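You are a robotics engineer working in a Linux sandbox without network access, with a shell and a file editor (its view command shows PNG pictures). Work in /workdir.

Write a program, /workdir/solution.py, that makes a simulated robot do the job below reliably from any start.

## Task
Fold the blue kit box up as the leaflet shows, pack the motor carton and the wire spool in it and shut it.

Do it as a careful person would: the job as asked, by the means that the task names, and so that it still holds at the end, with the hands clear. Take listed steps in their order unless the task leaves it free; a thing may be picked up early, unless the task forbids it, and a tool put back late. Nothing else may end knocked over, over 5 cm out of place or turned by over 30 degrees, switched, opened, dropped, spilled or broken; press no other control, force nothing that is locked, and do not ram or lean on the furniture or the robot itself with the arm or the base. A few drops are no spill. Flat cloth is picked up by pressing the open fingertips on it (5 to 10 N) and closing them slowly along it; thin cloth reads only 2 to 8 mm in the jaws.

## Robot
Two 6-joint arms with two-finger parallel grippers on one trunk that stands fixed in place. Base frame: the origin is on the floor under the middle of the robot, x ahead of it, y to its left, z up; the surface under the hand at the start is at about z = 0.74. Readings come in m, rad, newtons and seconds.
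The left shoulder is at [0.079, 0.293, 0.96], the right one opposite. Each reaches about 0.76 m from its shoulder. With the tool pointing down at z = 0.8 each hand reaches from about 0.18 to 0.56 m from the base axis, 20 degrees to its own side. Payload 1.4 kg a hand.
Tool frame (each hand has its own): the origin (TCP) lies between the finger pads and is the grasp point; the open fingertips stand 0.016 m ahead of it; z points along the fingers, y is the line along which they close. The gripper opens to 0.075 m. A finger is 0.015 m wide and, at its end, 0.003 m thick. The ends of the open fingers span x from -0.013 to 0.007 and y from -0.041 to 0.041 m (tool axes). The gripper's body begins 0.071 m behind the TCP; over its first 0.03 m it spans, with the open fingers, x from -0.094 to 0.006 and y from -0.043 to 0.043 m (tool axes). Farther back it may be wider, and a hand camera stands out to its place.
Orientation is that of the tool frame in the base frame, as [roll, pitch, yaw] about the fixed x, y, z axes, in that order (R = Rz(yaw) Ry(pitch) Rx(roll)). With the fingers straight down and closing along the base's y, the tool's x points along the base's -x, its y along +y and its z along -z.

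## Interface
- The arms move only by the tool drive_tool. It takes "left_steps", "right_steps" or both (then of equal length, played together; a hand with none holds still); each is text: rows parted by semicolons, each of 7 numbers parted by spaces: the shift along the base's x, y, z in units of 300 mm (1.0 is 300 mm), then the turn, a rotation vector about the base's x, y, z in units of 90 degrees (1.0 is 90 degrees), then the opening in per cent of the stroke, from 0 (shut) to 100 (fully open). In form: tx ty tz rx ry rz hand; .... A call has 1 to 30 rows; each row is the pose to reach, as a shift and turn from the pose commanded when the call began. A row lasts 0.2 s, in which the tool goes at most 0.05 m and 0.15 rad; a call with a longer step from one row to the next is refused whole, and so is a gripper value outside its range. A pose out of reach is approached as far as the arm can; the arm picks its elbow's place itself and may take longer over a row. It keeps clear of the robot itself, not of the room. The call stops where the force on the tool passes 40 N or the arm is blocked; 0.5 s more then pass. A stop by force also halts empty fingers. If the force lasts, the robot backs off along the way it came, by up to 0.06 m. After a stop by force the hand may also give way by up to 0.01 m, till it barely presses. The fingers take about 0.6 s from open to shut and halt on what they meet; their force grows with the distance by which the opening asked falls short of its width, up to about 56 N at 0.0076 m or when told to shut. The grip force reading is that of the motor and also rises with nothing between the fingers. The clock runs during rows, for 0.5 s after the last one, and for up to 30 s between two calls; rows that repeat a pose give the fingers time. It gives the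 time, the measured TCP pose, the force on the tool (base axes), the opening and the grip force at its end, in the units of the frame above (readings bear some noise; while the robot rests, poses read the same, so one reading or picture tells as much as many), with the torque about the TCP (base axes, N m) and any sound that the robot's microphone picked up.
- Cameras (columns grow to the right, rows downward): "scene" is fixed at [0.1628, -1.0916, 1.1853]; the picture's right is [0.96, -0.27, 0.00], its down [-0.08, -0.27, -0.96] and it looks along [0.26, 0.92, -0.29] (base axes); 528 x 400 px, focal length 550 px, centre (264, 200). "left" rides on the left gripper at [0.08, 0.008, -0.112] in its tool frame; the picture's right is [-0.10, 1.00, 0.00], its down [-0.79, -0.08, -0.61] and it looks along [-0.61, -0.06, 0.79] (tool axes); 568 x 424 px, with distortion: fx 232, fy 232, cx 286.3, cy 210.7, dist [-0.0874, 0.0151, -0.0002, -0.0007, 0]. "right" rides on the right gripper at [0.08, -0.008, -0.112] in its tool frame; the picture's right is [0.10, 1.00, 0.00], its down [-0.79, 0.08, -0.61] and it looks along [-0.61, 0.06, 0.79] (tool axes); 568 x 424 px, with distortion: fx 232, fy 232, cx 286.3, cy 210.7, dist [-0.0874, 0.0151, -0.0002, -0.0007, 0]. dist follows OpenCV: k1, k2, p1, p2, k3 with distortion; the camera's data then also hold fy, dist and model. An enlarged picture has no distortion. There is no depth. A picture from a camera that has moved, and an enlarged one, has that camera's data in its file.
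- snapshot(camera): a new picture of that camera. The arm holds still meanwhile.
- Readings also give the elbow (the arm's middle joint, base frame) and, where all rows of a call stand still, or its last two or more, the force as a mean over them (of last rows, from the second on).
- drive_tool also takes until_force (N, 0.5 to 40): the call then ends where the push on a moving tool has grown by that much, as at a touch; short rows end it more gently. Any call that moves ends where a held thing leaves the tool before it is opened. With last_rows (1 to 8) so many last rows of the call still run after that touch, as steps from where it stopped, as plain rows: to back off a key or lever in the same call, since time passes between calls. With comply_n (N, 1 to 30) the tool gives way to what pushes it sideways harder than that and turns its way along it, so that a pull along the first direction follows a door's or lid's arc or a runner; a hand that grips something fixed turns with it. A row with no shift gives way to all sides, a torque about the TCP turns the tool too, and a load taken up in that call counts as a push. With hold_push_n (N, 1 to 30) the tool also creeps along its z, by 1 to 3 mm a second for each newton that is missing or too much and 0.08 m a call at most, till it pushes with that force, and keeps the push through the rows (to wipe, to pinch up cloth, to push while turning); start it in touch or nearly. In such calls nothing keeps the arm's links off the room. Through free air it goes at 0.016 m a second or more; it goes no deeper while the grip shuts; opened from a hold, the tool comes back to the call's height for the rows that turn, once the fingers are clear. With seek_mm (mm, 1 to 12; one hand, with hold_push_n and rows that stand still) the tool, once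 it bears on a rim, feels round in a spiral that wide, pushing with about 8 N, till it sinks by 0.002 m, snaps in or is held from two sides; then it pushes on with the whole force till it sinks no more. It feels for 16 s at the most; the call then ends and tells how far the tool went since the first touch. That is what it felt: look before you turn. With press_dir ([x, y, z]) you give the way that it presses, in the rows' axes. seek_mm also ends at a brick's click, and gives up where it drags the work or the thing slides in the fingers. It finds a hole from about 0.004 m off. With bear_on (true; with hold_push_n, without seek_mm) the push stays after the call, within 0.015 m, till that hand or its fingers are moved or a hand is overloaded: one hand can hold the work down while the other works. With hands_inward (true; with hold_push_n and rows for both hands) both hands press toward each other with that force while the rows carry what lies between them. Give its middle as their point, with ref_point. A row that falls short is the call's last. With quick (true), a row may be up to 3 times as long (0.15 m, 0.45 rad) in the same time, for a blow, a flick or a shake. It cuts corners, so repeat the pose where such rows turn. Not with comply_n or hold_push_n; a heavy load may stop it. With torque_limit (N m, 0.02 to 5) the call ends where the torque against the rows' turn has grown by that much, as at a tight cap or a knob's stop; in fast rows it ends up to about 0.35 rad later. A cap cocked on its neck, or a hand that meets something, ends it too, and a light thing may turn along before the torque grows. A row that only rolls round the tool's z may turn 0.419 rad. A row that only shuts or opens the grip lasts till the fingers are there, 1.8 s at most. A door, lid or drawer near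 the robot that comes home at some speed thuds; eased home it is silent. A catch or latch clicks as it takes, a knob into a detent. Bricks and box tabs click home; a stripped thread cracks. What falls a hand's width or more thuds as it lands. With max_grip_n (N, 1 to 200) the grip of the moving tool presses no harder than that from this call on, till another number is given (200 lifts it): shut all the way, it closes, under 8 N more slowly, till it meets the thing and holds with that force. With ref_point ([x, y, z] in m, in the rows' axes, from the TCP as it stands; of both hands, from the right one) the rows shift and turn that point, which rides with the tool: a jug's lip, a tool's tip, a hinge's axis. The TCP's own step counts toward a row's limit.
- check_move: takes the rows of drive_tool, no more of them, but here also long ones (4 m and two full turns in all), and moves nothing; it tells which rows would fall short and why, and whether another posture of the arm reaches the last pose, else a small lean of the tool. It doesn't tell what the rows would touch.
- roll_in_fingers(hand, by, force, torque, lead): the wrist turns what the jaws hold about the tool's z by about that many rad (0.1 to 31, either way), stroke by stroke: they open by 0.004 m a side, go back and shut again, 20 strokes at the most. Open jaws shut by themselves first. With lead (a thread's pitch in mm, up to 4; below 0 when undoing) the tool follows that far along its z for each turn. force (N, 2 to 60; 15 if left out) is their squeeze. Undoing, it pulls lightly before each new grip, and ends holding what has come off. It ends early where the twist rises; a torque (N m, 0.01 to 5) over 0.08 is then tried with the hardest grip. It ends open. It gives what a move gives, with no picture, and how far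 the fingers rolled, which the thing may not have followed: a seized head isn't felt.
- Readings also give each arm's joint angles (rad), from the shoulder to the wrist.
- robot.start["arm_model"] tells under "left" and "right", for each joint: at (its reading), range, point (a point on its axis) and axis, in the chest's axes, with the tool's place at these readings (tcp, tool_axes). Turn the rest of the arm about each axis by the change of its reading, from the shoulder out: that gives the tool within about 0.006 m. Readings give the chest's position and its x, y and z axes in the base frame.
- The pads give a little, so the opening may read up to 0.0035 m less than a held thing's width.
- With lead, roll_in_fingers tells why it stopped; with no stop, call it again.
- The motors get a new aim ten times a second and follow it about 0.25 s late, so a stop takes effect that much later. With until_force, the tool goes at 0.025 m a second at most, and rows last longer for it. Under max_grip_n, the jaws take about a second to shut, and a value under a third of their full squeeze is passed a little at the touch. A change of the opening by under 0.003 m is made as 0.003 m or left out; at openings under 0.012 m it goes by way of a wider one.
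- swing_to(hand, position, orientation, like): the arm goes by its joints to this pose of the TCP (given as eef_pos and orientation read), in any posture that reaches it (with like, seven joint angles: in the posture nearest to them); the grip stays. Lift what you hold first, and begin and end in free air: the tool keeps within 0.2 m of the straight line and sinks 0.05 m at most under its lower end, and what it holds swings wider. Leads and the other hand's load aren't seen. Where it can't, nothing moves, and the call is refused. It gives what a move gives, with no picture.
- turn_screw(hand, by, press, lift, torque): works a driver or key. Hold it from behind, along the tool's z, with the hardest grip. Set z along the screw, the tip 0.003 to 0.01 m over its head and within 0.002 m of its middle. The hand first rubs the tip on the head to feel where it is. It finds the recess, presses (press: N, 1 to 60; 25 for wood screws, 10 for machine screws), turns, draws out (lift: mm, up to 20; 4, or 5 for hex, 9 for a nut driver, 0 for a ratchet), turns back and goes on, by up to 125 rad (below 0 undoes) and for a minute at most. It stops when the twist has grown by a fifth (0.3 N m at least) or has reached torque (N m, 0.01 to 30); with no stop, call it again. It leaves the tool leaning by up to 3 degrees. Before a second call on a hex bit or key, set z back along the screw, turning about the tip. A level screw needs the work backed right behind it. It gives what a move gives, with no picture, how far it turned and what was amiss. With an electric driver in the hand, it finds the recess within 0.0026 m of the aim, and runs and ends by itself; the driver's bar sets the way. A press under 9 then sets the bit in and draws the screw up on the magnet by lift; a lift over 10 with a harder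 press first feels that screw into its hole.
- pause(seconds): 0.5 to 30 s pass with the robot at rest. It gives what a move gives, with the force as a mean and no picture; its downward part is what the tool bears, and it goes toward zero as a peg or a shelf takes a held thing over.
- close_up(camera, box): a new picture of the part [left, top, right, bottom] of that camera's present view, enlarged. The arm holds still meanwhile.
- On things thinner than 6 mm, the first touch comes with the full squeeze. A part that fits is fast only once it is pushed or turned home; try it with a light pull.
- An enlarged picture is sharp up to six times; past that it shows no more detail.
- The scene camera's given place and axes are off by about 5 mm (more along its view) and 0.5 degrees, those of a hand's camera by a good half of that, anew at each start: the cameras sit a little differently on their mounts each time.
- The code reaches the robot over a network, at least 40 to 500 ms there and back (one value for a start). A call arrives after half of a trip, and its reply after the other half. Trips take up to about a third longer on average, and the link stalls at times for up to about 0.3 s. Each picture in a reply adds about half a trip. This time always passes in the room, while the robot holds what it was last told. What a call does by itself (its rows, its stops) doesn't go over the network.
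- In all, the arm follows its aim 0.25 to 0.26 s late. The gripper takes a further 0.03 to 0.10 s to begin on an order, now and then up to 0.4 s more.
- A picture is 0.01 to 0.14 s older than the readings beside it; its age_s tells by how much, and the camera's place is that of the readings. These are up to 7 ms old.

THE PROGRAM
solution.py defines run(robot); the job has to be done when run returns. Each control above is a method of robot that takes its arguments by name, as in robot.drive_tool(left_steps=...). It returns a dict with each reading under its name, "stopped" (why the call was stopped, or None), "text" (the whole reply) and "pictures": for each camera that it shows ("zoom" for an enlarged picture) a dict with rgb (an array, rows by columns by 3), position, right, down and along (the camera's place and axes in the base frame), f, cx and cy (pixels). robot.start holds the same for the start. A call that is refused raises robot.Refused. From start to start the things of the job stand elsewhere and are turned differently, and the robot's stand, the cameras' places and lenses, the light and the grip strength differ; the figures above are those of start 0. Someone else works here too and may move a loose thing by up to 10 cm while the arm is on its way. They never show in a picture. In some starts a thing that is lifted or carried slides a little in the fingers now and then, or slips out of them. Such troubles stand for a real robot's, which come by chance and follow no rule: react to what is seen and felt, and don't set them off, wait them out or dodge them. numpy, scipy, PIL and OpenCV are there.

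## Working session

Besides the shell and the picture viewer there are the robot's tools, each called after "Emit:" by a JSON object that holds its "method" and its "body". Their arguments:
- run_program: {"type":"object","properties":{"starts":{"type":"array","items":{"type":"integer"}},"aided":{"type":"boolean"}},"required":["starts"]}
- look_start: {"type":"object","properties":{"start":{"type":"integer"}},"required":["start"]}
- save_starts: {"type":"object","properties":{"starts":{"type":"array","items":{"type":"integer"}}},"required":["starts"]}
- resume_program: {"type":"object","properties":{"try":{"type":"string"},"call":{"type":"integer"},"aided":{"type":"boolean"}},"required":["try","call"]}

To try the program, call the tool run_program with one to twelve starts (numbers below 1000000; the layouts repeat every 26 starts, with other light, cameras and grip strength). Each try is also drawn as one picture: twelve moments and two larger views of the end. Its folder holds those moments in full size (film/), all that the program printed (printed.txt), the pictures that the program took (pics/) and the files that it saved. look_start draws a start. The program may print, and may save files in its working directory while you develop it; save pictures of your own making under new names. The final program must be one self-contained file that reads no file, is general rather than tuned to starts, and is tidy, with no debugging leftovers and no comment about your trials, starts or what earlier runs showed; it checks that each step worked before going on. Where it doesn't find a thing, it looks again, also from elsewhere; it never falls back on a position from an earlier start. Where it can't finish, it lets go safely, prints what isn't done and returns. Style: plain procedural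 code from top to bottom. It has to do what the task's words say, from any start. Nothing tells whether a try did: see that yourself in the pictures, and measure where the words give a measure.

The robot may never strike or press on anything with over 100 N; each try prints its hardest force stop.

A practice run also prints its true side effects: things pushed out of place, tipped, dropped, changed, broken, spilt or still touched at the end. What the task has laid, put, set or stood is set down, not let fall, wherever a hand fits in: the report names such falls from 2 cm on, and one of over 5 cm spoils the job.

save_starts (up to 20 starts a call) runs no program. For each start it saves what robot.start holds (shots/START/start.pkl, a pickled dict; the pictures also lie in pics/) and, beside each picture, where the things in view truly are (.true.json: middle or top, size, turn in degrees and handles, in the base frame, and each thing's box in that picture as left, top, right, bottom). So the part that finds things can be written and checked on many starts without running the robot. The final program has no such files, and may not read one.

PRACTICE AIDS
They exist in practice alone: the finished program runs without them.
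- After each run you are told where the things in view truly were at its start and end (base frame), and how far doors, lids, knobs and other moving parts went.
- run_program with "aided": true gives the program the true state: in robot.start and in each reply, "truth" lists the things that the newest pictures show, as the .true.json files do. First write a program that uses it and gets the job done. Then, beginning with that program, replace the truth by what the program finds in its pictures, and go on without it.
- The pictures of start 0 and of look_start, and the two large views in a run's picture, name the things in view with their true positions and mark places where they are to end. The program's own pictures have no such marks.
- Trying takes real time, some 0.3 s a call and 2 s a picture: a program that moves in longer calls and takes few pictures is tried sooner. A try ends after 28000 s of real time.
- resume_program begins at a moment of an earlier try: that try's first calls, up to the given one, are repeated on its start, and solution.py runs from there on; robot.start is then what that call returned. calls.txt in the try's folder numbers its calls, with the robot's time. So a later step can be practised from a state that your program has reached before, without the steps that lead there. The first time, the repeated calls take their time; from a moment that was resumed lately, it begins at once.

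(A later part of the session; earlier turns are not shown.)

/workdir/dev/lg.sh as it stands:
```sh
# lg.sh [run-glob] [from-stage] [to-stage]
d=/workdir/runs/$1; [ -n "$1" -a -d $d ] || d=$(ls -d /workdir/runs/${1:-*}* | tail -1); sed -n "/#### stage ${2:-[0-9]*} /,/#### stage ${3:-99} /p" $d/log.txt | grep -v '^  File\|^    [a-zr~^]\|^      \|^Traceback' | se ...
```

Emit:
{"method": "run_program", "body": {"starts": [42,44,45,47]}}

```text
start 42: the program ran to its end; ended at 957 s after 585 calls; force stops 2, the hardest at 40 N; side effects: none; picture: runs/093_start42/film.png
truly, at the start (base frame, m): blue kit box middle [0.391, 0.067, 0.741], turned -112.0 degrees; motor carton middle [0.379, 0.323, 0.754], turned 22.0 degrees; blue kit box inside top [0.392, 0.067, 0.743], turned -112.0 degrees; wire spool middle [0.367, -0.215, 0.753], turned -88.0 degrees; blue kit box right side middle [0.351, -0.033, 0.741], turned to 0.0 degrees (shut 90.0, open 0.0); blue kit box right front ear middle [0.257, 0.004, 0.741], turned to -0.0 degrees (shut 90.0, open 0.0); blue kit box right back ear middle [0.441, -0.069, 0.741], turned to 0.0 degrees (shut 90.0, open 0.0); blue kit box front wall middle [0.299, 0.104, 0.741], turned to -0.0 degrees (shut 90.0, open 0.0); blue kit box back wall middle [0.482, 0.031, 0.741], turned to -0.0 degrees (shut 90.0, open 0.0); blue kit box wall top middle [0.276, 0.113, 0.741], turned to -0.0 degrees (shut 90.0, open 0.0); blue kit box right lid wing middle [0.535, -0.096, 0.741], turned to 0.0 degrees (shut 90.0, open 0.0); blue kit box inner wall middle [0.253, 0.122, 0.741], turned to 0.0 degrees (shut 90.0, open 0.0); blue kit box lid middle [0.568, -0.003, 0.741], turned to 0.0 degrees (shut 90.0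, open 0.0); blue kit box left side middle [0.431, 0.168, 0.741], turned to 0.0 degrees (shut 90.0, open 0.0); blue kit box left front ear middle [0.337, 0.205, 0.741], turned to -0.0 degrees (shut 90.0, open 0.0); blue kit box left back ear middle [0.521, 0.131, 0.741], turned to 0.0 degrees (shut 90.0, open 0.0)
truly, at the end (base frame, m): blue kit box middle [0.438, -0.067, 0.741], turned 13.0 degrees; motor carton middle [0.403, -0.067, 0.757], turned 12.0 degrees; blue kit box inside top [0.438, -0.066, 0.743], turned 13.0 degrees; wire spool middle [0.47, -0.062, 0.756], turned -92.0 degrees; blue kit box wall top middle [0.454, -0.139, 0.785], turned to 86.3 degrees (shut 90.0, open 0.0); blue kit box lid flap middle [0.452, -0.13, 0.792], turned to 90.4 degrees (shut 90.0, open 0.0); blue kit box front wall middle [0.455, -0.142, 0.763], turned to 89.3 degrees (shut 90.0, open 0.0); blue kit box inner wall middle [0.453, -0.135, 0.764], turned to 92.7 degrees (shut 90.0, open 0.0); blue kit box left lid wing middle [0.357, -0.082, 0.781], turned to 88.0 degrees (shut 90.0, open 0.0); blue kit box left side middle [0.354, -0.086, 0.763], turned to 90.2 degrees (shut 90.0, open 0.0); blue kit box lid middle [0.436, -0.059, 0.797], turned to 84.0 degrees (shut 90.0, open 0.0); blue kit box back wall middle [0.421, 0.009, 0.763], turned to 86.1 degrees (shut 90.0, open 0.0); blue kit box left back ear middle [0.362, -0.009, 0.763], turned to 89.3 degrees (shut 90.0, open 0.0); blue kit box right lid wing middle [0.518, -0.046, 0.781], turned to 89.5 degrees (shut 90.0, open 0.0); blue kit box right back ear middle [0.483, 0.018, 0.763], turned to 89.2 degrees (shut 90.0, open 0.0); blue kit box right side middle [0.523, -0.048, 0.763], turned to 89.4 degrees (shut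 90.0, open 0.0)
truly, parts that move: blue kit box right side turns from 90 (shut) to 0 (open) degrees: 0 at the start, -0.1 to 142.3 on the way, 89.4 at the end; blue kit box right front ear turns from 90 (shut) to 0 (open) degrees: -0 at the start, -17.2 to 157.9 on the way, 89.5 at the end; blue kit box right back ear turns from 90 (shut) to 0 (open) degrees: 0 at the start, -17.1 to 143.7 on the way, 89.2 at the end; blue kit box front wall turns from 90 (shut) to 0 (open) degrees: -0 at the start, -0 to 92 on the way, 89.3 at the end; blue kit box back wall turns from 90 (shut) to 0 (open) degrees: -0 at the start, -1.2 to 90.6 on the way, 86.1 at the end; blue kit box wall top turns from 90 (shut) to 0 (open) degrees: -0 at the start, -0 to 93.9 on the way, 86.3 at the end; blue kit box right lid wing turns from 90 (shut) to 0 (open) degrees: 0 at the start, 0 to 153.8 on the way, 89.5 at the end; blue kit box inner wall turns from 90 (shut) to 0 (open) degrees: 0 at the start, 0 to 125.2 on the way, 92.7 at the end
The box is folded, packed and shut.

start 44: the program ran to its end; ended at 910 s after 567 calls; force stops 0; side effects: none; picture: runs/093_start44/film.png
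truly, at the start (base frame, m): blue kit box middle [0.424, -0.037, 0.741], turned -91.0 degrees; motor carton middle [0.402, 0.312, 0.754], turned -134.0 degrees; blue kit box inside top [0.426, -0.037, 0.743], turned -91.0 degrees; wire spool middle [0.358, -0.221, 0.753], turned -91.0 degrees; blue kit box right front ear middle [0.321, -0.142, 0.741], turned to -0.0 degrees (shut 90.0, open 0.0); blue kit box right side middle [0.421, -0.145, 0.741], turned to 0.0 degrees (shut 90.0, open 0.0); blue kit box front wall middle [0.326, -0.034, 0.741], turned to -0.0 degrees (shut 90.0, open 0.0); blue kit box wall top middle [0.301, -0.034, 0.741], turned to -0.0 degrees (shut 90.0, open 0.0); blue kit box inner wall middle [0.276, -0.033, 0.741], turned to 0.0 degrees (shut 90.0, open 0.0); blue kit box right back ear middle [0.519, -0.147, 0.741], turned to 0.0 degrees (shut 90.0, open 0.0); blue kit box left front ear middle [0.326, 0.074, 0.741], turned to -0.0 degrees (shut 90.0, open 0.0); blue kit box back wall middle [0.522, -0.039, 0.741], turned to -0.0 degrees (shut 90.0, open 0.0); blue kit box left side middle [0.427, 0.072, 0.741], turned to 0.0 degrees (shut 90.0, open 0.0); blue kit box right lid wing middle [0.616, -0.14, 0.741], turned to 0.0 degrees (shut 90.0, open 0.0); blue kit box lid middle [0.615, -0.041, 0.741], turned to 0.0 degrees (shut 90.0, open 0.0); blue kit box left back ear middle [0.524, 0.069, 0.741], turned to 0.0 degrees (shut 90.0, open 0.0)
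truly, at the end (base frame, m): blue kit box middle [0.437, -0.065, 0.741], turned 13.0 degrees; motor carton middle [0.401, -0.067, 0.757], turned -166.0 degrees; blue kit box inside top [0.436, -0.064, 0.743], turned 13.0 degrees; wire spool middle [0.472, -0.06, 0.756], turned -92.0 degrees; blue kit box wall top middle [0.453, -0.137, 0.785], turned to 86.1 degrees (shut 90.0, open 0.0); blue kit box front wall middle [0.454, -0.14, 0.763], turned to 89.3 degrees (shut 90.0, open 0.0); blue kit box lid flap middle [0.451, -0.129, 0.771], turned to 87.5 degrees (shut 90.0, open 0.0); blue kit box inner wall middle [0.452, -0.133, 0.764], turned to 92.9 degrees (shut 90.0, open 0.0); blue kit box left side middle [0.352, -0.084, 0.763], turned to 89.6 degrees (shut 90.0, open 0.0); blue kit box left lid wing middle [0.355, -0.08, 0.77], turned to 87.5 degrees (shut 90.0, open 0.0); blue kit box lid middle [0.435, -0.058, 0.786], turned to 91.6 degrees (shut 90.0, open 0.0); blue kit box left back ear middle [0.36, -0.007, 0.763], turned to 89.3 degrees (shut 90.0, open 0.0); blue kit box back wall middle [0.42, 0.01, 0.763], turned to 86.9 degrees (shut 90.0, open 0.0); blue kit box right lid wing middle [0.516, -0.043, 0.77], turned to 88.0 degrees (shut 90.0, open 0.0); blue kit box right back ear middle [0.481, 0.02, 0.763], turned to 89.4 degrees (shut 90.0, open 0.0); blue kit box right side middle [0.521, -0.046, 0.763], turned to 90.5 degrees (shut 90.0, open 0.0)
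truly, parts that move: blue kit box right front ear turns from 90 (shut) to 0 (open) degrees: -0 at the start, -23.9 to 156.8 on the way, 89.6 at the end; blue kit box right side turns from 90 (shut) to 0 (open) degrees: 0 at the start, -0.1 to 144.7 on the way, 90.5 at the end; blue kit box front wall turns from 90 (shut) to 0 (open) degrees: -0 at the start, -0 to 91.7 on the way, 89.3 at the end; blue kit box wall top turns from 90 (shut) to 0 (open) degrees: -0 at the start, -0 to 94.5 on the way, 86.1 at the end; blue kit box inner wall turns from 90 (shut) to 0 (open) degrees: 0 at the start, 0 to 124.4 on the way, 92.9 at the end; blue kit box right back ear turns from 90 (shut) to 0 (open) degrees: 0 at the start, -23.9 to 156.5 on the way, 89.4 at the end; blue kit box left front ear turns from 90 (shut) to 0 (open) degrees: -0 at the start, -15.1 to 157.4 on the way, 89.5 at the end; blue kit box back wall turns from 90 (shut) to 0 (open) degrees: -0 at the start, -1.2 to 90.7 on the way, 86.9 at the end
The box is folded, packed and shut.

start 45: the program ran to its end; ended at 986 s after 597 calls; force stops 0; side effects: none; picture: runs/093_start45/film.png
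truly, at the start (base frame, m): blue kit box middle [0.454, -0.094, 0.741], turned -104.0 degrees; motor carton middle [0.405, 0.159, 0.754], turned -85.0 degrees; blue kit box inside top [0.455, -0.094, 0.743], turned -104.0 degrees; wire spool middle [0.427, -0.369, 0.753], turned -79.0 degrees; blue kit box right front ear middle [0.33, -0.174, 0.741], turned to -0.0 degrees (shut 90.0, open 0.0); blue kit box inner wall middle [0.311, -0.057, 0.741], turned to 0.0 degrees (shut 90.0, open 0.0); blue kit box left front ear middle [0.383, 0.036, 0.741], turned to -0.0 degrees (shut 90.0, open 0.0); blue kit box wall top middle [0.334, -0.063, 0.741], turned to -0.0 degrees (shut 90.0, open 0.0); blue kit box right side middle [0.427, -0.198, 0.741], turned to 0.0 degrees (shut 90.0, open 0.0); blue kit box front wall middle [0.358, -0.069, 0.741], turned to -0.0 degrees (shut 90.0, open 0.0); blue kit box right back ear middle [0.522, -0.222, 0.741], turned to 0.0 degrees (shut 90.0, open 0.0); blue kit box left side middle [0.48, 0.011, 0.741], turned to 0.0 degrees (shut 90.0, open 0.0); blue kit box back wall middle [0.549, -0.118, 0.741], turned to -0.0 degrees (shut 90.0, open 0.0); blue kit box right lid wing middle [0.618, -0.236, 0.741], turned to 0.0 degrees (shut 90.0, open 0.0); blue kit box left back ear middle [0.575, -0.013, 0.741], turned to 0.0 degrees (shut 90.0, open 0.0); blue kit box lid middle [0.639, -0.141, 0.741], turned to 0.0 degrees (shut 90.0, open 0.0)
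truly, at the end (base frame, m): blue kit box middle [0.422, -0.059, 0.741], turned 14.0 degrees; motor carton middle [0.391, -0.057, 0.757], turned 14.0 degrees; blue kit box inside top [0.422, -0.057, 0.743], turned 14.0 degrees; wire spool middle [0.459, -0.055, 0.756], turned -55.0 degrees; blue kit box wall top middle [0.439, -0.13, 0.785], turned to 87.1 degrees (shut 90.0, open 0.0); blue kit box front wall middle [0.44, -0.134, 0.763], turned to 89.3 degrees (shut 90.0, open 0.0); blue kit box lid flap middle [0.438, -0.123, 0.768], turned to 87.3 degrees (shut 90.0, open 0.0); blue kit box inner wall middle [0.439, -0.127, 0.764], turned to 91.9 degrees (shut 90.0, open 0.0); blue kit box left side middle [0.339, -0.079, 0.763], turned to 91.6 degrees (shut 90.0, open 0.0); blue kit box left lid wing middle [0.341, -0.074, 0.769], turned to 89.6 degrees (shut 90.0, open 0.0); blue kit box lid middle [0.421, -0.052, 0.785], turned to 92.2 degrees (shut 90.0, open 0.0); blue kit box left back ear middle [0.345, -0.004, 0.762], turned to 92.9 degrees (shut 90.0, open 0.0); blue kit box back wall middle [0.404, 0.016, 0.763], turned to 87.3 degrees (shut 90.0, open 0.0); blue kit box right back ear middle [0.465, 0.027, 0.763], turned to 89.3 degrees (shut 90.0, open 0.0); blue kit box right lid wing middle [0.501, -0.036, 0.769], turned to 88.3 degrees (shut 90.0, open 0.0); blue kit box right side middle [0.506, -0.039, 0.763], turned to 89.6 degrees (shut 90.0, open 0.0)
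truly, parts that move: blue kit box right front ear turns from 90 (shut) to 0 (open) degrees: -0 at the start, -17.5 to 158.5 on the way, 89.5 at the end; blue kit box inner wall turns from 90 (shut) to 0 (open) degrees: 0 at the start, 0 to 125.5 on the way, 91.9 at the end; blue kit box left front ear turns from 90 (shut) to 0 (open) degrees: -0 at the start, -71 to 157.6 on the way, 89.6 at the end; blue kit box wall top turns from 90 (shut) to 0 (open) degrees: -0 at the start, -0 to 94.7 on the way, 87.1 at the end; blue kit box right side turns from 90 (shut) to 0 (open) degrees: 0 at the start, -0.1 to 142.4 on the way, 89.6 at the end; blue kit box front wall turns from 90 (shut) to 0 (open) degrees: -0 at the start, -0 to 90.7 on the way, 89.3 at the end; blue kit box right back ear turns from 90 (shut) to 0 (open) degrees: 0 at the start, -17.5 to 152.8 on the way, 89.3 at the end; blue kit box left side turns from 90 (shut) to 0 (open) degrees: 0 at the start, -0.1 to 158.5 on the way, 91.6 at the end
The box is folded, packed and shut.

start 47: the program ran to its end; ended at 963 s after 590 calls; force stops 0; side effects: none; picture: runs/093_start47/film.png
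truly, at the start (base frame, m): blue kit box middle [0.465, -0.103, 0.741], turned -118.0 degrees; motor carton middle [0.473, 0.103, 0.754], turned 7.0 degrees; blue kit box inside top [0.466, -0.104, 0.743], turned -118.0 degrees; wire spool middle [0.431, -0.372, 0.753], turned -107.0 degrees; blue kit box left front ear middle [0.426, 0.039, 0.741], turned to -0.0 degrees (shut 90.0, open 0.0); duster middle [0.692, 0.35, 0.76], its own corners [[0.741, 0.378, 0.746], [0.785, 0.305, 0.741], [0.693, 0.376, 0.78], [0.64, 0.427, 0.741]], 20% lying open
truly, at the end (base frame, m): blue kit box middle [0.435, -0.062, 0.741], turned 14.0 degrees; motor carton middle [0.399, -0.061, 0.757], turned 15.0 degrees; blue kit box inside top [0.434, -0.06, 0.743], turned 14.0 degrees; wire spool middle [0.474, -0.059, 0.756], turned -90.0 degrees; blue kit box wall top middle [0.452, -0.134, 0.785], turned to 86.4 degrees (shut 90.0, open 0.0); blue kit box front wall middle [0.453, -0.137, 0.763], turned to 89.3 degrees (shut 90.0, open 0.0); blue kit box inner wall middle [0.451, -0.13, 0.764], turned to 92.6 degrees (shut 90.0, open 0.0); blue kit box lid flap middle [0.45, -0.126, 0.768], turned to 86.7 degrees (shut 90.0, open 0.0); blue kit box left side middle [0.351, -0.082, 0.763], turned to 90.6 degrees (shut 90.0, open 0.0); blue kit box left lid wing middle [0.354, -0.077, 0.768], turned to 88.2 degrees (shut 90.0, open 0.0); blue kit box lid middle [0.433, -0.055, 0.785], turned to 92.7 degrees (shut 90.0, open 0.0); blue kit box left back ear middle [0.358, -0.006, 0.763], turned to 90.4 degrees (shut 90.0, open 0.0); blue kit box back wall middle [0.417, 0.013, 0.763], turned to 87.1 degrees (shut 90.0, open 0.0); blue kit box right back ear middle [0.478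, 0.024, 0.763], turned to 89.3 degrees (shut 90.0, open 0.0); blue kit box right lid wing middle [0.514, -0.039, 0.768], turned to 88.6 degrees (shut 90.0, open 0.0); blue kit box right side middle [0.519, -0.042, 0.763], turned to 89.5 degrees (shut 90.0, open 0.0)
truly, parts that move: blue kit box left front ear turns from 90 (shut) to 0 (open) degrees: -0 at the start, -24.9 to 156.9 on the way, 89.6 at the end; blue kit box inner wall turns from 90 (shut) to 0 (open) degrees: 0 at the start, 0 to 126 on the way, 92.6 at the end; blue kit box wall top turns from 90 (shut) to 0 (open) degrees: -0 at the start, -0 to 94.2 on the way, 86.4 at the end; blue kit box left side turns from 90 (shut) to 0 (open) degrees: 0 at the start, -0.1 to 145.1 on the way, 90.6 at the end; blue kit box front wall turns from 90 (shut) to 0 (open) degrees: -0 at the start, -0 to 91.1 on the way, 89.3 at the end; blue kit box right side turns from 90 (shut) to 0 (open) degrees: 0 at the start, -0.1 to 142.4 on the way, 89.5 at the end; blue kit box right front ear turns from 90 (shut) to 0 (open) degrees: -0 at the start, -17.4 to 157.2 on the way, 89.5 at the end; blue kit box right back ear turns from 90 (shut) to 0 (open) degrees: 0 at the start, -17.4 to 150.5 on the way, 89.3 at the end
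The box is folded, packed and shut.
```

```bash
cd /workdir; cp solution.py dev/final_v1.py; ls runs/093_start42 runs/093_start42/pics | tail -22; grep -n -i "stop\|block" runs/093_start42/calls.txt | head -5 | cut -c1-200; tail -3 runs/093_start42/calls.txt | cut -c1-200
```

```text
550_left.json
550_left.png
565_left.json
565_left.png
567_left.json
567_left.png
571_right.json
571_right.png
573_right.json
573_right.png
575_right.json
575_right.png
591_right.json
591_right.png
593_right.json
593_right.png
596_right.json
596_right.png
610_right.json
610_right.png
641_right.json
641_right.png
583 953.7 s drive_tool
584 953.8 s snapshot
585 956.7 s drive_tool
```

View /workdir/runs/093_start42/film.png

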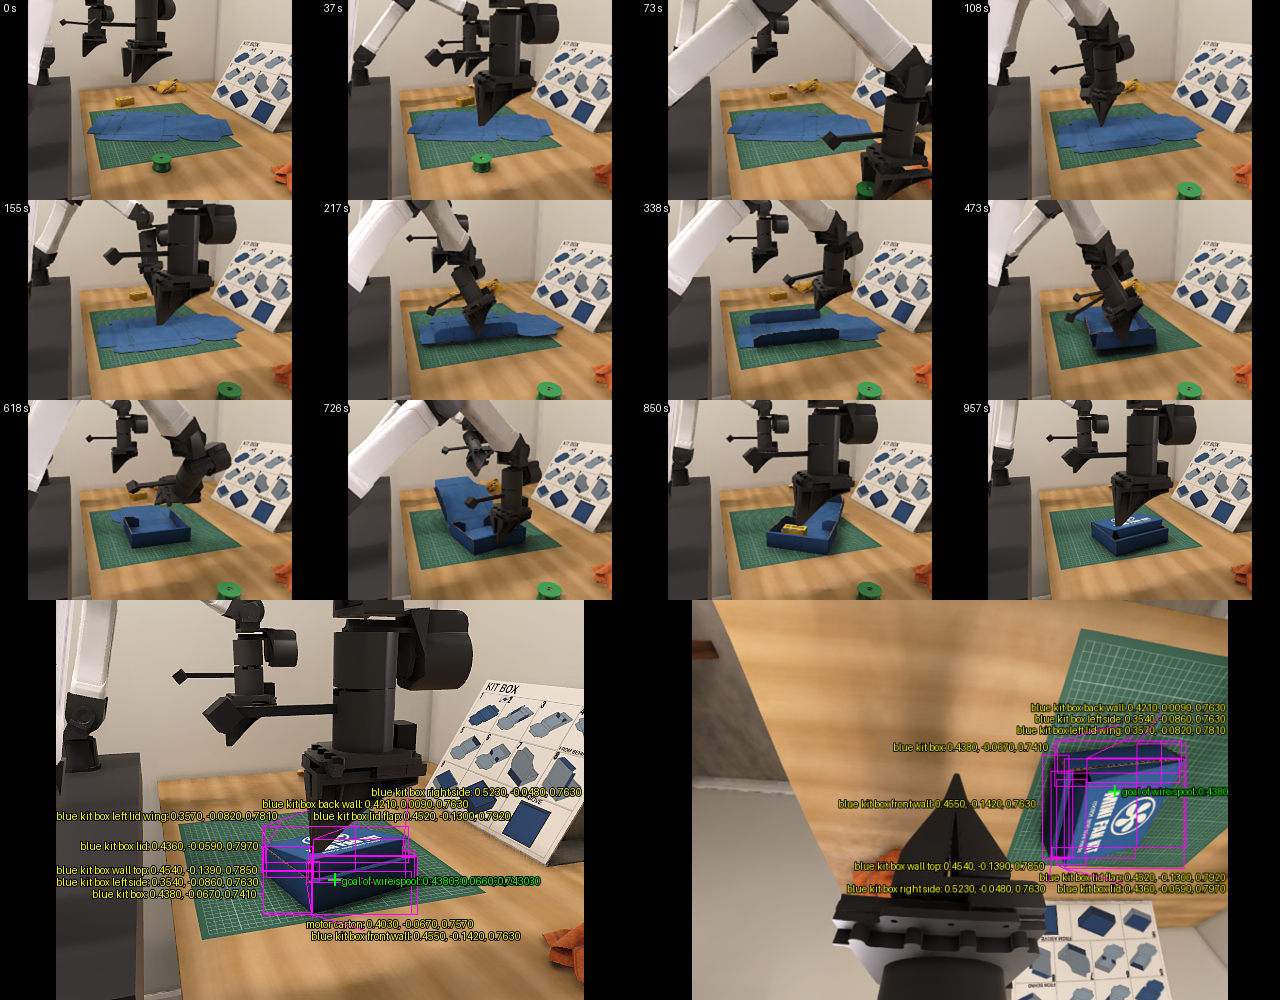

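```bash
cd /workdir; for r in 090_start5 087_start17; do awk '/#### stage/{s=$0} /! .*(stopped|force|block)/{print s; print p2; print p1; print; getline; print; getline; print} {p2=p1;p1=$0}' runs/$r/log.txt | sed 's/  */ /g' | cut -c1-200; done; sh dev/lg.sh 090_start2 11 12 | head -24;  sh dev/lg.sh 090_start8 8 9 | grep -B9 again; sh dev/lg.sh 087_start10 8 9 | tail -12
```

```text
#### stage 5 fold the right side up call 134 top -0.0 time 214.3 real 117
 143 r -20 -107 1 > -17 -109 7 F0,0,4 g75 box(0,-1,-0,t0) 
 144 r -20 -72 3 > -20 -91 5 F-2,-5,4 g75 box(0,-1,-0,t0) 
 ! 145 stopped in row 6 (left hand): the force on the tool passed its limit at 40 N (the readings are from after the stop); the commanded pose is now the measured one
 146 r -20 -112 52 > -20 -38 146 F0,0,1 g75 box(-2,-0,-1,t3) sL=3 CUT 
 147 r -20 -112 97 > -21 -110 96 F4,2,-1 g75 box(-2,-0,-1,t3) 
#### stage 13 roll the front wall over and lock it call 316 top 1.3 time 584.4 real 354
 332 r -63 -39 22 > -62 -40 27 b0,1,-3 F-7,1,6 g33 box(-2,-0,0,t0) feL=91 in=115 
 333 r -63 -39 22 > -62 -40 26 b0,1,-7 F-8,2,8 g33 box(-2,-0,0,t0) 
 ! 334 stopped in row 1 (right hand): the held thing left the tool; the commanded pose is now the measured one
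 335 r -65 -39 19 > -67 -40 25 b0,1,-7 F-2,-1,-0 g28 box(-2,1,0,t0) feL=90 top=14 in=120 feR=90 sR=84 CUT 
 336 r -65 -39 19 > -64 -39 24 b-0,2,-11 F-9,6,9 g28 box(-2,1,0,t0) 
#### stage 13 roll the front wall over and lock it call 316 top 1.3 time 584.4 real 354
 336 r -65 -39 19 > -64 -39 24 b-0,2,-11 F-9,6,9 g28 box(-2,1,0,t0) 
 337 r -67 -39 18 > -65 -39 23 b-0,2,-11 F-8,2,9 g25 box(-2,1,0,t0) top=19 in=122 
 ! 338 stopped in row 1 (right hand): the held thing left the tool; the commanded pose is now the measured one
 339 r -67 -39 18 > -69 -37 23 b0,2,-14 F-1,0,0 g24 box(-4,2,0,t0) sL=86 top=17 in=126 sR=86 CUT 
 340 r -70 -39 15 > -69 -38 19 b0,2,-14 F-8,3,13 g18 box(-4,2,0,t0) top=32 
#### stage 13 roll the front wall over and lock it call 316 top 1.3 time 584.4 real 354
 340 r -70 -39 15 > -69 -38 19 b0,2,-14 F-8,3,13 g18 box(-4,2,0,t0) top=32 
 341 r -70 -39 15 > -70 -38 18 b-0,1,-17 F-7,1,12 g18 box(-4,2,0,t0) top=35 in=124 
 ! 342 stopped in row 1 (right hand): the held thing left the tool; the commanded pose is now the measured one
 ! 343 stopped in row 1 (right hand): the held thing left the tool; the commanded pose is now the measured one
 344 r -72 -39 14 > -77 -37 15 b-0,1,-17 F0,1,-1 g11 box(-6,4,0,t0) sL=87 top=52 in=122 sR=87 CUT 
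#### stage 5 fold the right side up call 120 top -0.0 time 212.7 real 106
 147 r -20 -107 1 > -17 -109 7 F-3,-1,5 g74 box(1,-1,-0,t0) 
 148 r -20 -72 3 > -18 -90 5 F-2,-4,1 g75 box(1,-1,-0,t0) 
 ! 149 stopped in row 6 (left hand): the force on the tool passed its limit at 40 N (the readings are from after the stop); the commanded pose is now the measured one
 150 r -20 -112 52 > -19 -37 147 F0,0,0 g74 box(-1,1,-1,t2) sL=2 wL=2 CUT 
 151 r -20 -112 97 > -21 -110 93 F2,1,-0 g74 box(-1,1,-1,t2) 
#### stage 13 roll the front wall over and lock it call 320 top 1.4 time 637.0 real 347
 338 r -63 -39 22 > -61 -38 27 b2,-0,-5 F-7,2,7 g33 box(-1,-0,0,t0) feL=92 in=115 feR=91 
 339 r -63 -39 22 > -61 -39 26 b2,-1,-9 F-8,4,8 g33 box(-1,-0,0,t0) 
 ! 340 stopped in row 1 (right hand): the held thing left the tool; the commanded pose is now the measured one
 341 r -65 -39 19 > -65 -38 25 b2,-1,-9 F-0,-0,0 g28 box(-1,1,-1,t0) top=14 in=120 sR=84 CUT 
 342 r -65 -39 19 > -63 -38 23 b2,-1,-13 F-8,4,10 g28 box(-1,1,-1,t0) 
#### stage 13 roll the front wall over and lock it call 320 top 1.4 time 637.0 real 347
 339 r -63 -39 22 > -61 -39 26 b2,-1,-9 F-8,4,8 g33 box(-1,-0,0,t0) 
 342 r -65 -39 19 > -63 -38 23 b2,-1,-13 F-8,4,10 g28 box(-1,1,-1,t0) 
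 ! 343 stopped in row 1 (right hand): the held thing left the tool; the commanded pose is now the measured one
 344 r -67 -39 18 > -69 -36 22 b2,-1,-13 F-1,-2,0 g25 box(-4,2,-1,t0) feL=90 top=20 in=125 sR=86 CUT 
 345 r -67 -39 18 > -66 -37 17 b2,-2,-16 F-6,1,10 g25 box(-4,2,-1,t0) in=126 
#### stage 13 roll the front wall over and lock it call 320 top 1.4 time 637.0 real 347
 342 r -65 -39 19 > -63 -38 23 b2,-1,-13 F-8,4,10 g28 box(-1,1,-1,t0) 
 345 r -67 -39 18 > -66 -37 17 b2,-2,-16 F-6,1,10 g25 box(-4,2,-1,t0) in=126 
 ! 346 stopped in row 2 (right hand): the held thing left the tool; the commanded pose is now the measured one
 347 r -70 -39 15 > -74 -37 12 b2,-2,-16 F-1,-0,0 g17 box(-6,2,-1,t0) top=41 in=123 CUT 
 348 r -72 -39 14 > -74 -37 10 b2,-2,-14 F-6,-0,7 g14 box(-6,2,-1,t0) top=48 
#### stage 11 turn the box call 270 top -0.0 time 471.1 real 293
 271 r travel -70 -81 106 > -71 -80 105 box(-2,-0,-0,t0) 
LOOK 272 r 266/0.80 ok [397.4 -8.4 3. ] err [0.3 0.3 0.3] fr 1/0 beR -7/-4 cpu1.3
 273 r travel -25 -102 85 > -24 -99 86  
 274 r -10 -89 17 > -11 -91 19 F-3,-1,1 g40  
 275 r jaws 0 > 2.0  
 276 r 97 -45 41 > 92 -43 42 F-2,0,2 g2 box(10,-24,83,t10) fr=6 top=2 in=2 sR=92 bk=-1 
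 277 r -25 -85 41 > -27 -84 42 b-1,-4,0 F-0,4,0 g2 box(-15,0,-3,t9) 
 278 r -10 -85 17 > -1 -90 42 b-1,-4,0 F-5,4,7 g2 box(-1,-4,-0,t12) fr=1 bk=6 
 279 r -1 -90 42 > 3 -87 45 F1,-2,0 g2 box(2,-1,-0,t11) 
 280 r jaws 40 > 40.0  sR=82 bk=0
 281 r -21 -85 109 > -19 -82 104 F-1,0,-1 g40  
 282 r travel -87 63 106 > -85 63 106  beL=-4 
LOOK 283 r 407/0.88 ok [413. -18.8 87.5] err [-0.1 1. -0.1] fr -1/-0 cpu1.0
 284 l 313 96 159 > 314 96 157 F-0,-1,-2 g0  
 285 r -88 64 115 > -88 64 113 F0,0,-0 g0  
 286 r travel -285 71 150 > -283 71 149  
#### again 11 call 286
 287 r travel -87 62 106 > -88 59 107  
LOOK 288 r 411/0.87 ok [412.8 -18.4 87.5] err [-0.3 1.3 -0.1] fr -1/-0 cpu1.0
 289 r travel -25 -95 86 > -28 -95 82  REACH -0.06 
 290 r -10 -88 17 > -10 -90 20 F4,-8,-0 g40  REACH -0.01 
 291 r -10 -88 17 > -11 -87 15 b-0,2,-2 F-5,9,1 g40  REACH -0.01 
 292 r jaws 0 > 2.0 box(-1,6,-1,t0) sR=85
 217 l 0 61 25 > -2 65 19 F0,8,10 g0  feL=-15 sL=142 beL=-15 
 218 l 0 107 89 > -2 107 86 F2,-0,0 g0  feL=-2 sL=81 beL=-2 
 219 l travel -74 299 150 > -73 298 151  
 220 r 7 -45 85 > 6 -44 82 F4,1,-2 g0  
 221 r travel -64 -86 106 > -63 -88 106  
LOOK 222 r 214/0.93 ok [398.2 -0.2 -1.1] err [-0.6 0.5 0.2] cpu0.2
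 223 l -73 298 161 > -75 298 159 F0,0,-1 g0  
 224 r -64 -88 116 > -65 -88 114 F0,0,-1 g0  
 225 r travel -62 -301 150 > -62 -301 150  
#### again 8 call 225
LOOK 224 l 205/0.89 ok [411.1 -11.9 -1.3] err [ 0.7 -0.6 -0.8] cpu0.2
 225 l travel 0 133 86 > -1 132 85  
 226 l 0 129 34 > 3 131 37 F1,-0,-0 g0  
 227 l 0 70 32 > 1 79 43 F-4,4,5 g0  sL=103 
 228 l 0 64 29 > 1 58 33 F-3,4,4 g0  sL=135 
 229 l 0 61 25 > 0 47 19 F-1,6,7 g0  feL=-69 sL=158 beL=-69 
 230 l 0 107 89 > -1 105 85 F1,-0,-0 g0  feL=-34 sL=90 beL=-34 
 231 l travel -88 310 150 > -86 311 149  
 232 r 4 -46 85 > 2 -46 81 F-1,0,-1 g0  
 233 r travel -64 -86 106 > -63 -88 105  
LOOK 234 r 167/0.67 84/0.34? ok [411.5 -11.7 -1.2] err [1.1 0.6 0.2] feL -9/-34 beL -9/-34 cpu0.4
#### stage 9 fold the left front ear in call 234 top -0.0 time 435.8 real 244
```

```bash
cd /workdir; ls; ls dev src; wc -l src/*; cat dev/b.sh
```

```text
dev
pics
runs
shots
solution.py
src
start0
dev:
__pycache__
ang.py
b.sh
bench.py
cal1.py
cal2.py
cal3.py
coll.py
dry.py
e1.py
e10.py
e11.py
e12.py
e13.py
e14.py
e15.py
e16.py
e17.py
e18.py
e19.py
e2.py
e20.py
e21.py
e22.py
e23.py
e24.py
e25.py
e26.py
e27.py
e28.py
e29.py
e3.py
e30.py
e31.py
e32.py
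e33.py
e34.py
e35.py
e36.py
e37.py
e38.py
e39.py
e4.py
e40.py
e41.py
e42.py
e43.py
e44.py
e45.py
e46.py
e47.py
e48.py
e5.py
e6.py
e7.py
e8.py
e9.py
ed.py
elb.py
final_v1.py
fitcoll.py
fitk.py
harness.py
kin.py
lg.sh
lib0.py
lib1.py
lk.py
load.py
lstat.py
mk.sh
mont.py
off.py
pc.py
r1.py
r2.py
spheres.pkl
srch.py
t1.py
t2.py
t3.py
t4.py
t5.py
t6.py
t7.py
tk.py
vis.py
x1.py
x2.py
x3.py
x4.py
x_body.py
x_coll.py

src:
a_head.py
b_arm.py
c_see.py
d_moves.py
e_steps.py
  203 src/a_head.py
  276 src/b_arm.py
  290 src/c_see.py
  260 src/d_moves.py
  540 src/e_steps.py
 1569 total
# usage: b.sh STOP TRIES [run stage] [extra.py]   builds the dev program;  b.sh final builds the final one
cd /workdir
python - "$@" <<'P'
import sys,glob,pickle
src="\n\n".join(open(f).read() for f in sorted(glob.glob('src/[a-y]_*.py')))
a=sys.argv[1:]
if a[0]!='final':
    extra=''
    if a[-1].endswith('.py'): extra=open(a.pop()).read()
    res=(a[2],int(a[3])) if len(a)>2 else None
    src+="\nSTOP=%d; TRIES=%d; RESUME=%r\n"%(int(a[0]),int(a[1]),res)+open('dev/harness.py').read()+"\n"+extra
    if res and res[1]<=40:
        for r0 in res[0].split(','):
            for f in sorted(glob.glob('runs/%s/stage%02d.pkl'%(r0 if '_' in r0 else r0+'_start*',res[1]))): print(f.split('/')[1],'call',pickle.load(open(f,'rb'))[2])
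else:
    src=src.replace("    S.match = max(matches)\n","")
compile(src,'s','exec'); open('solution.py','w').write(src)
P
```

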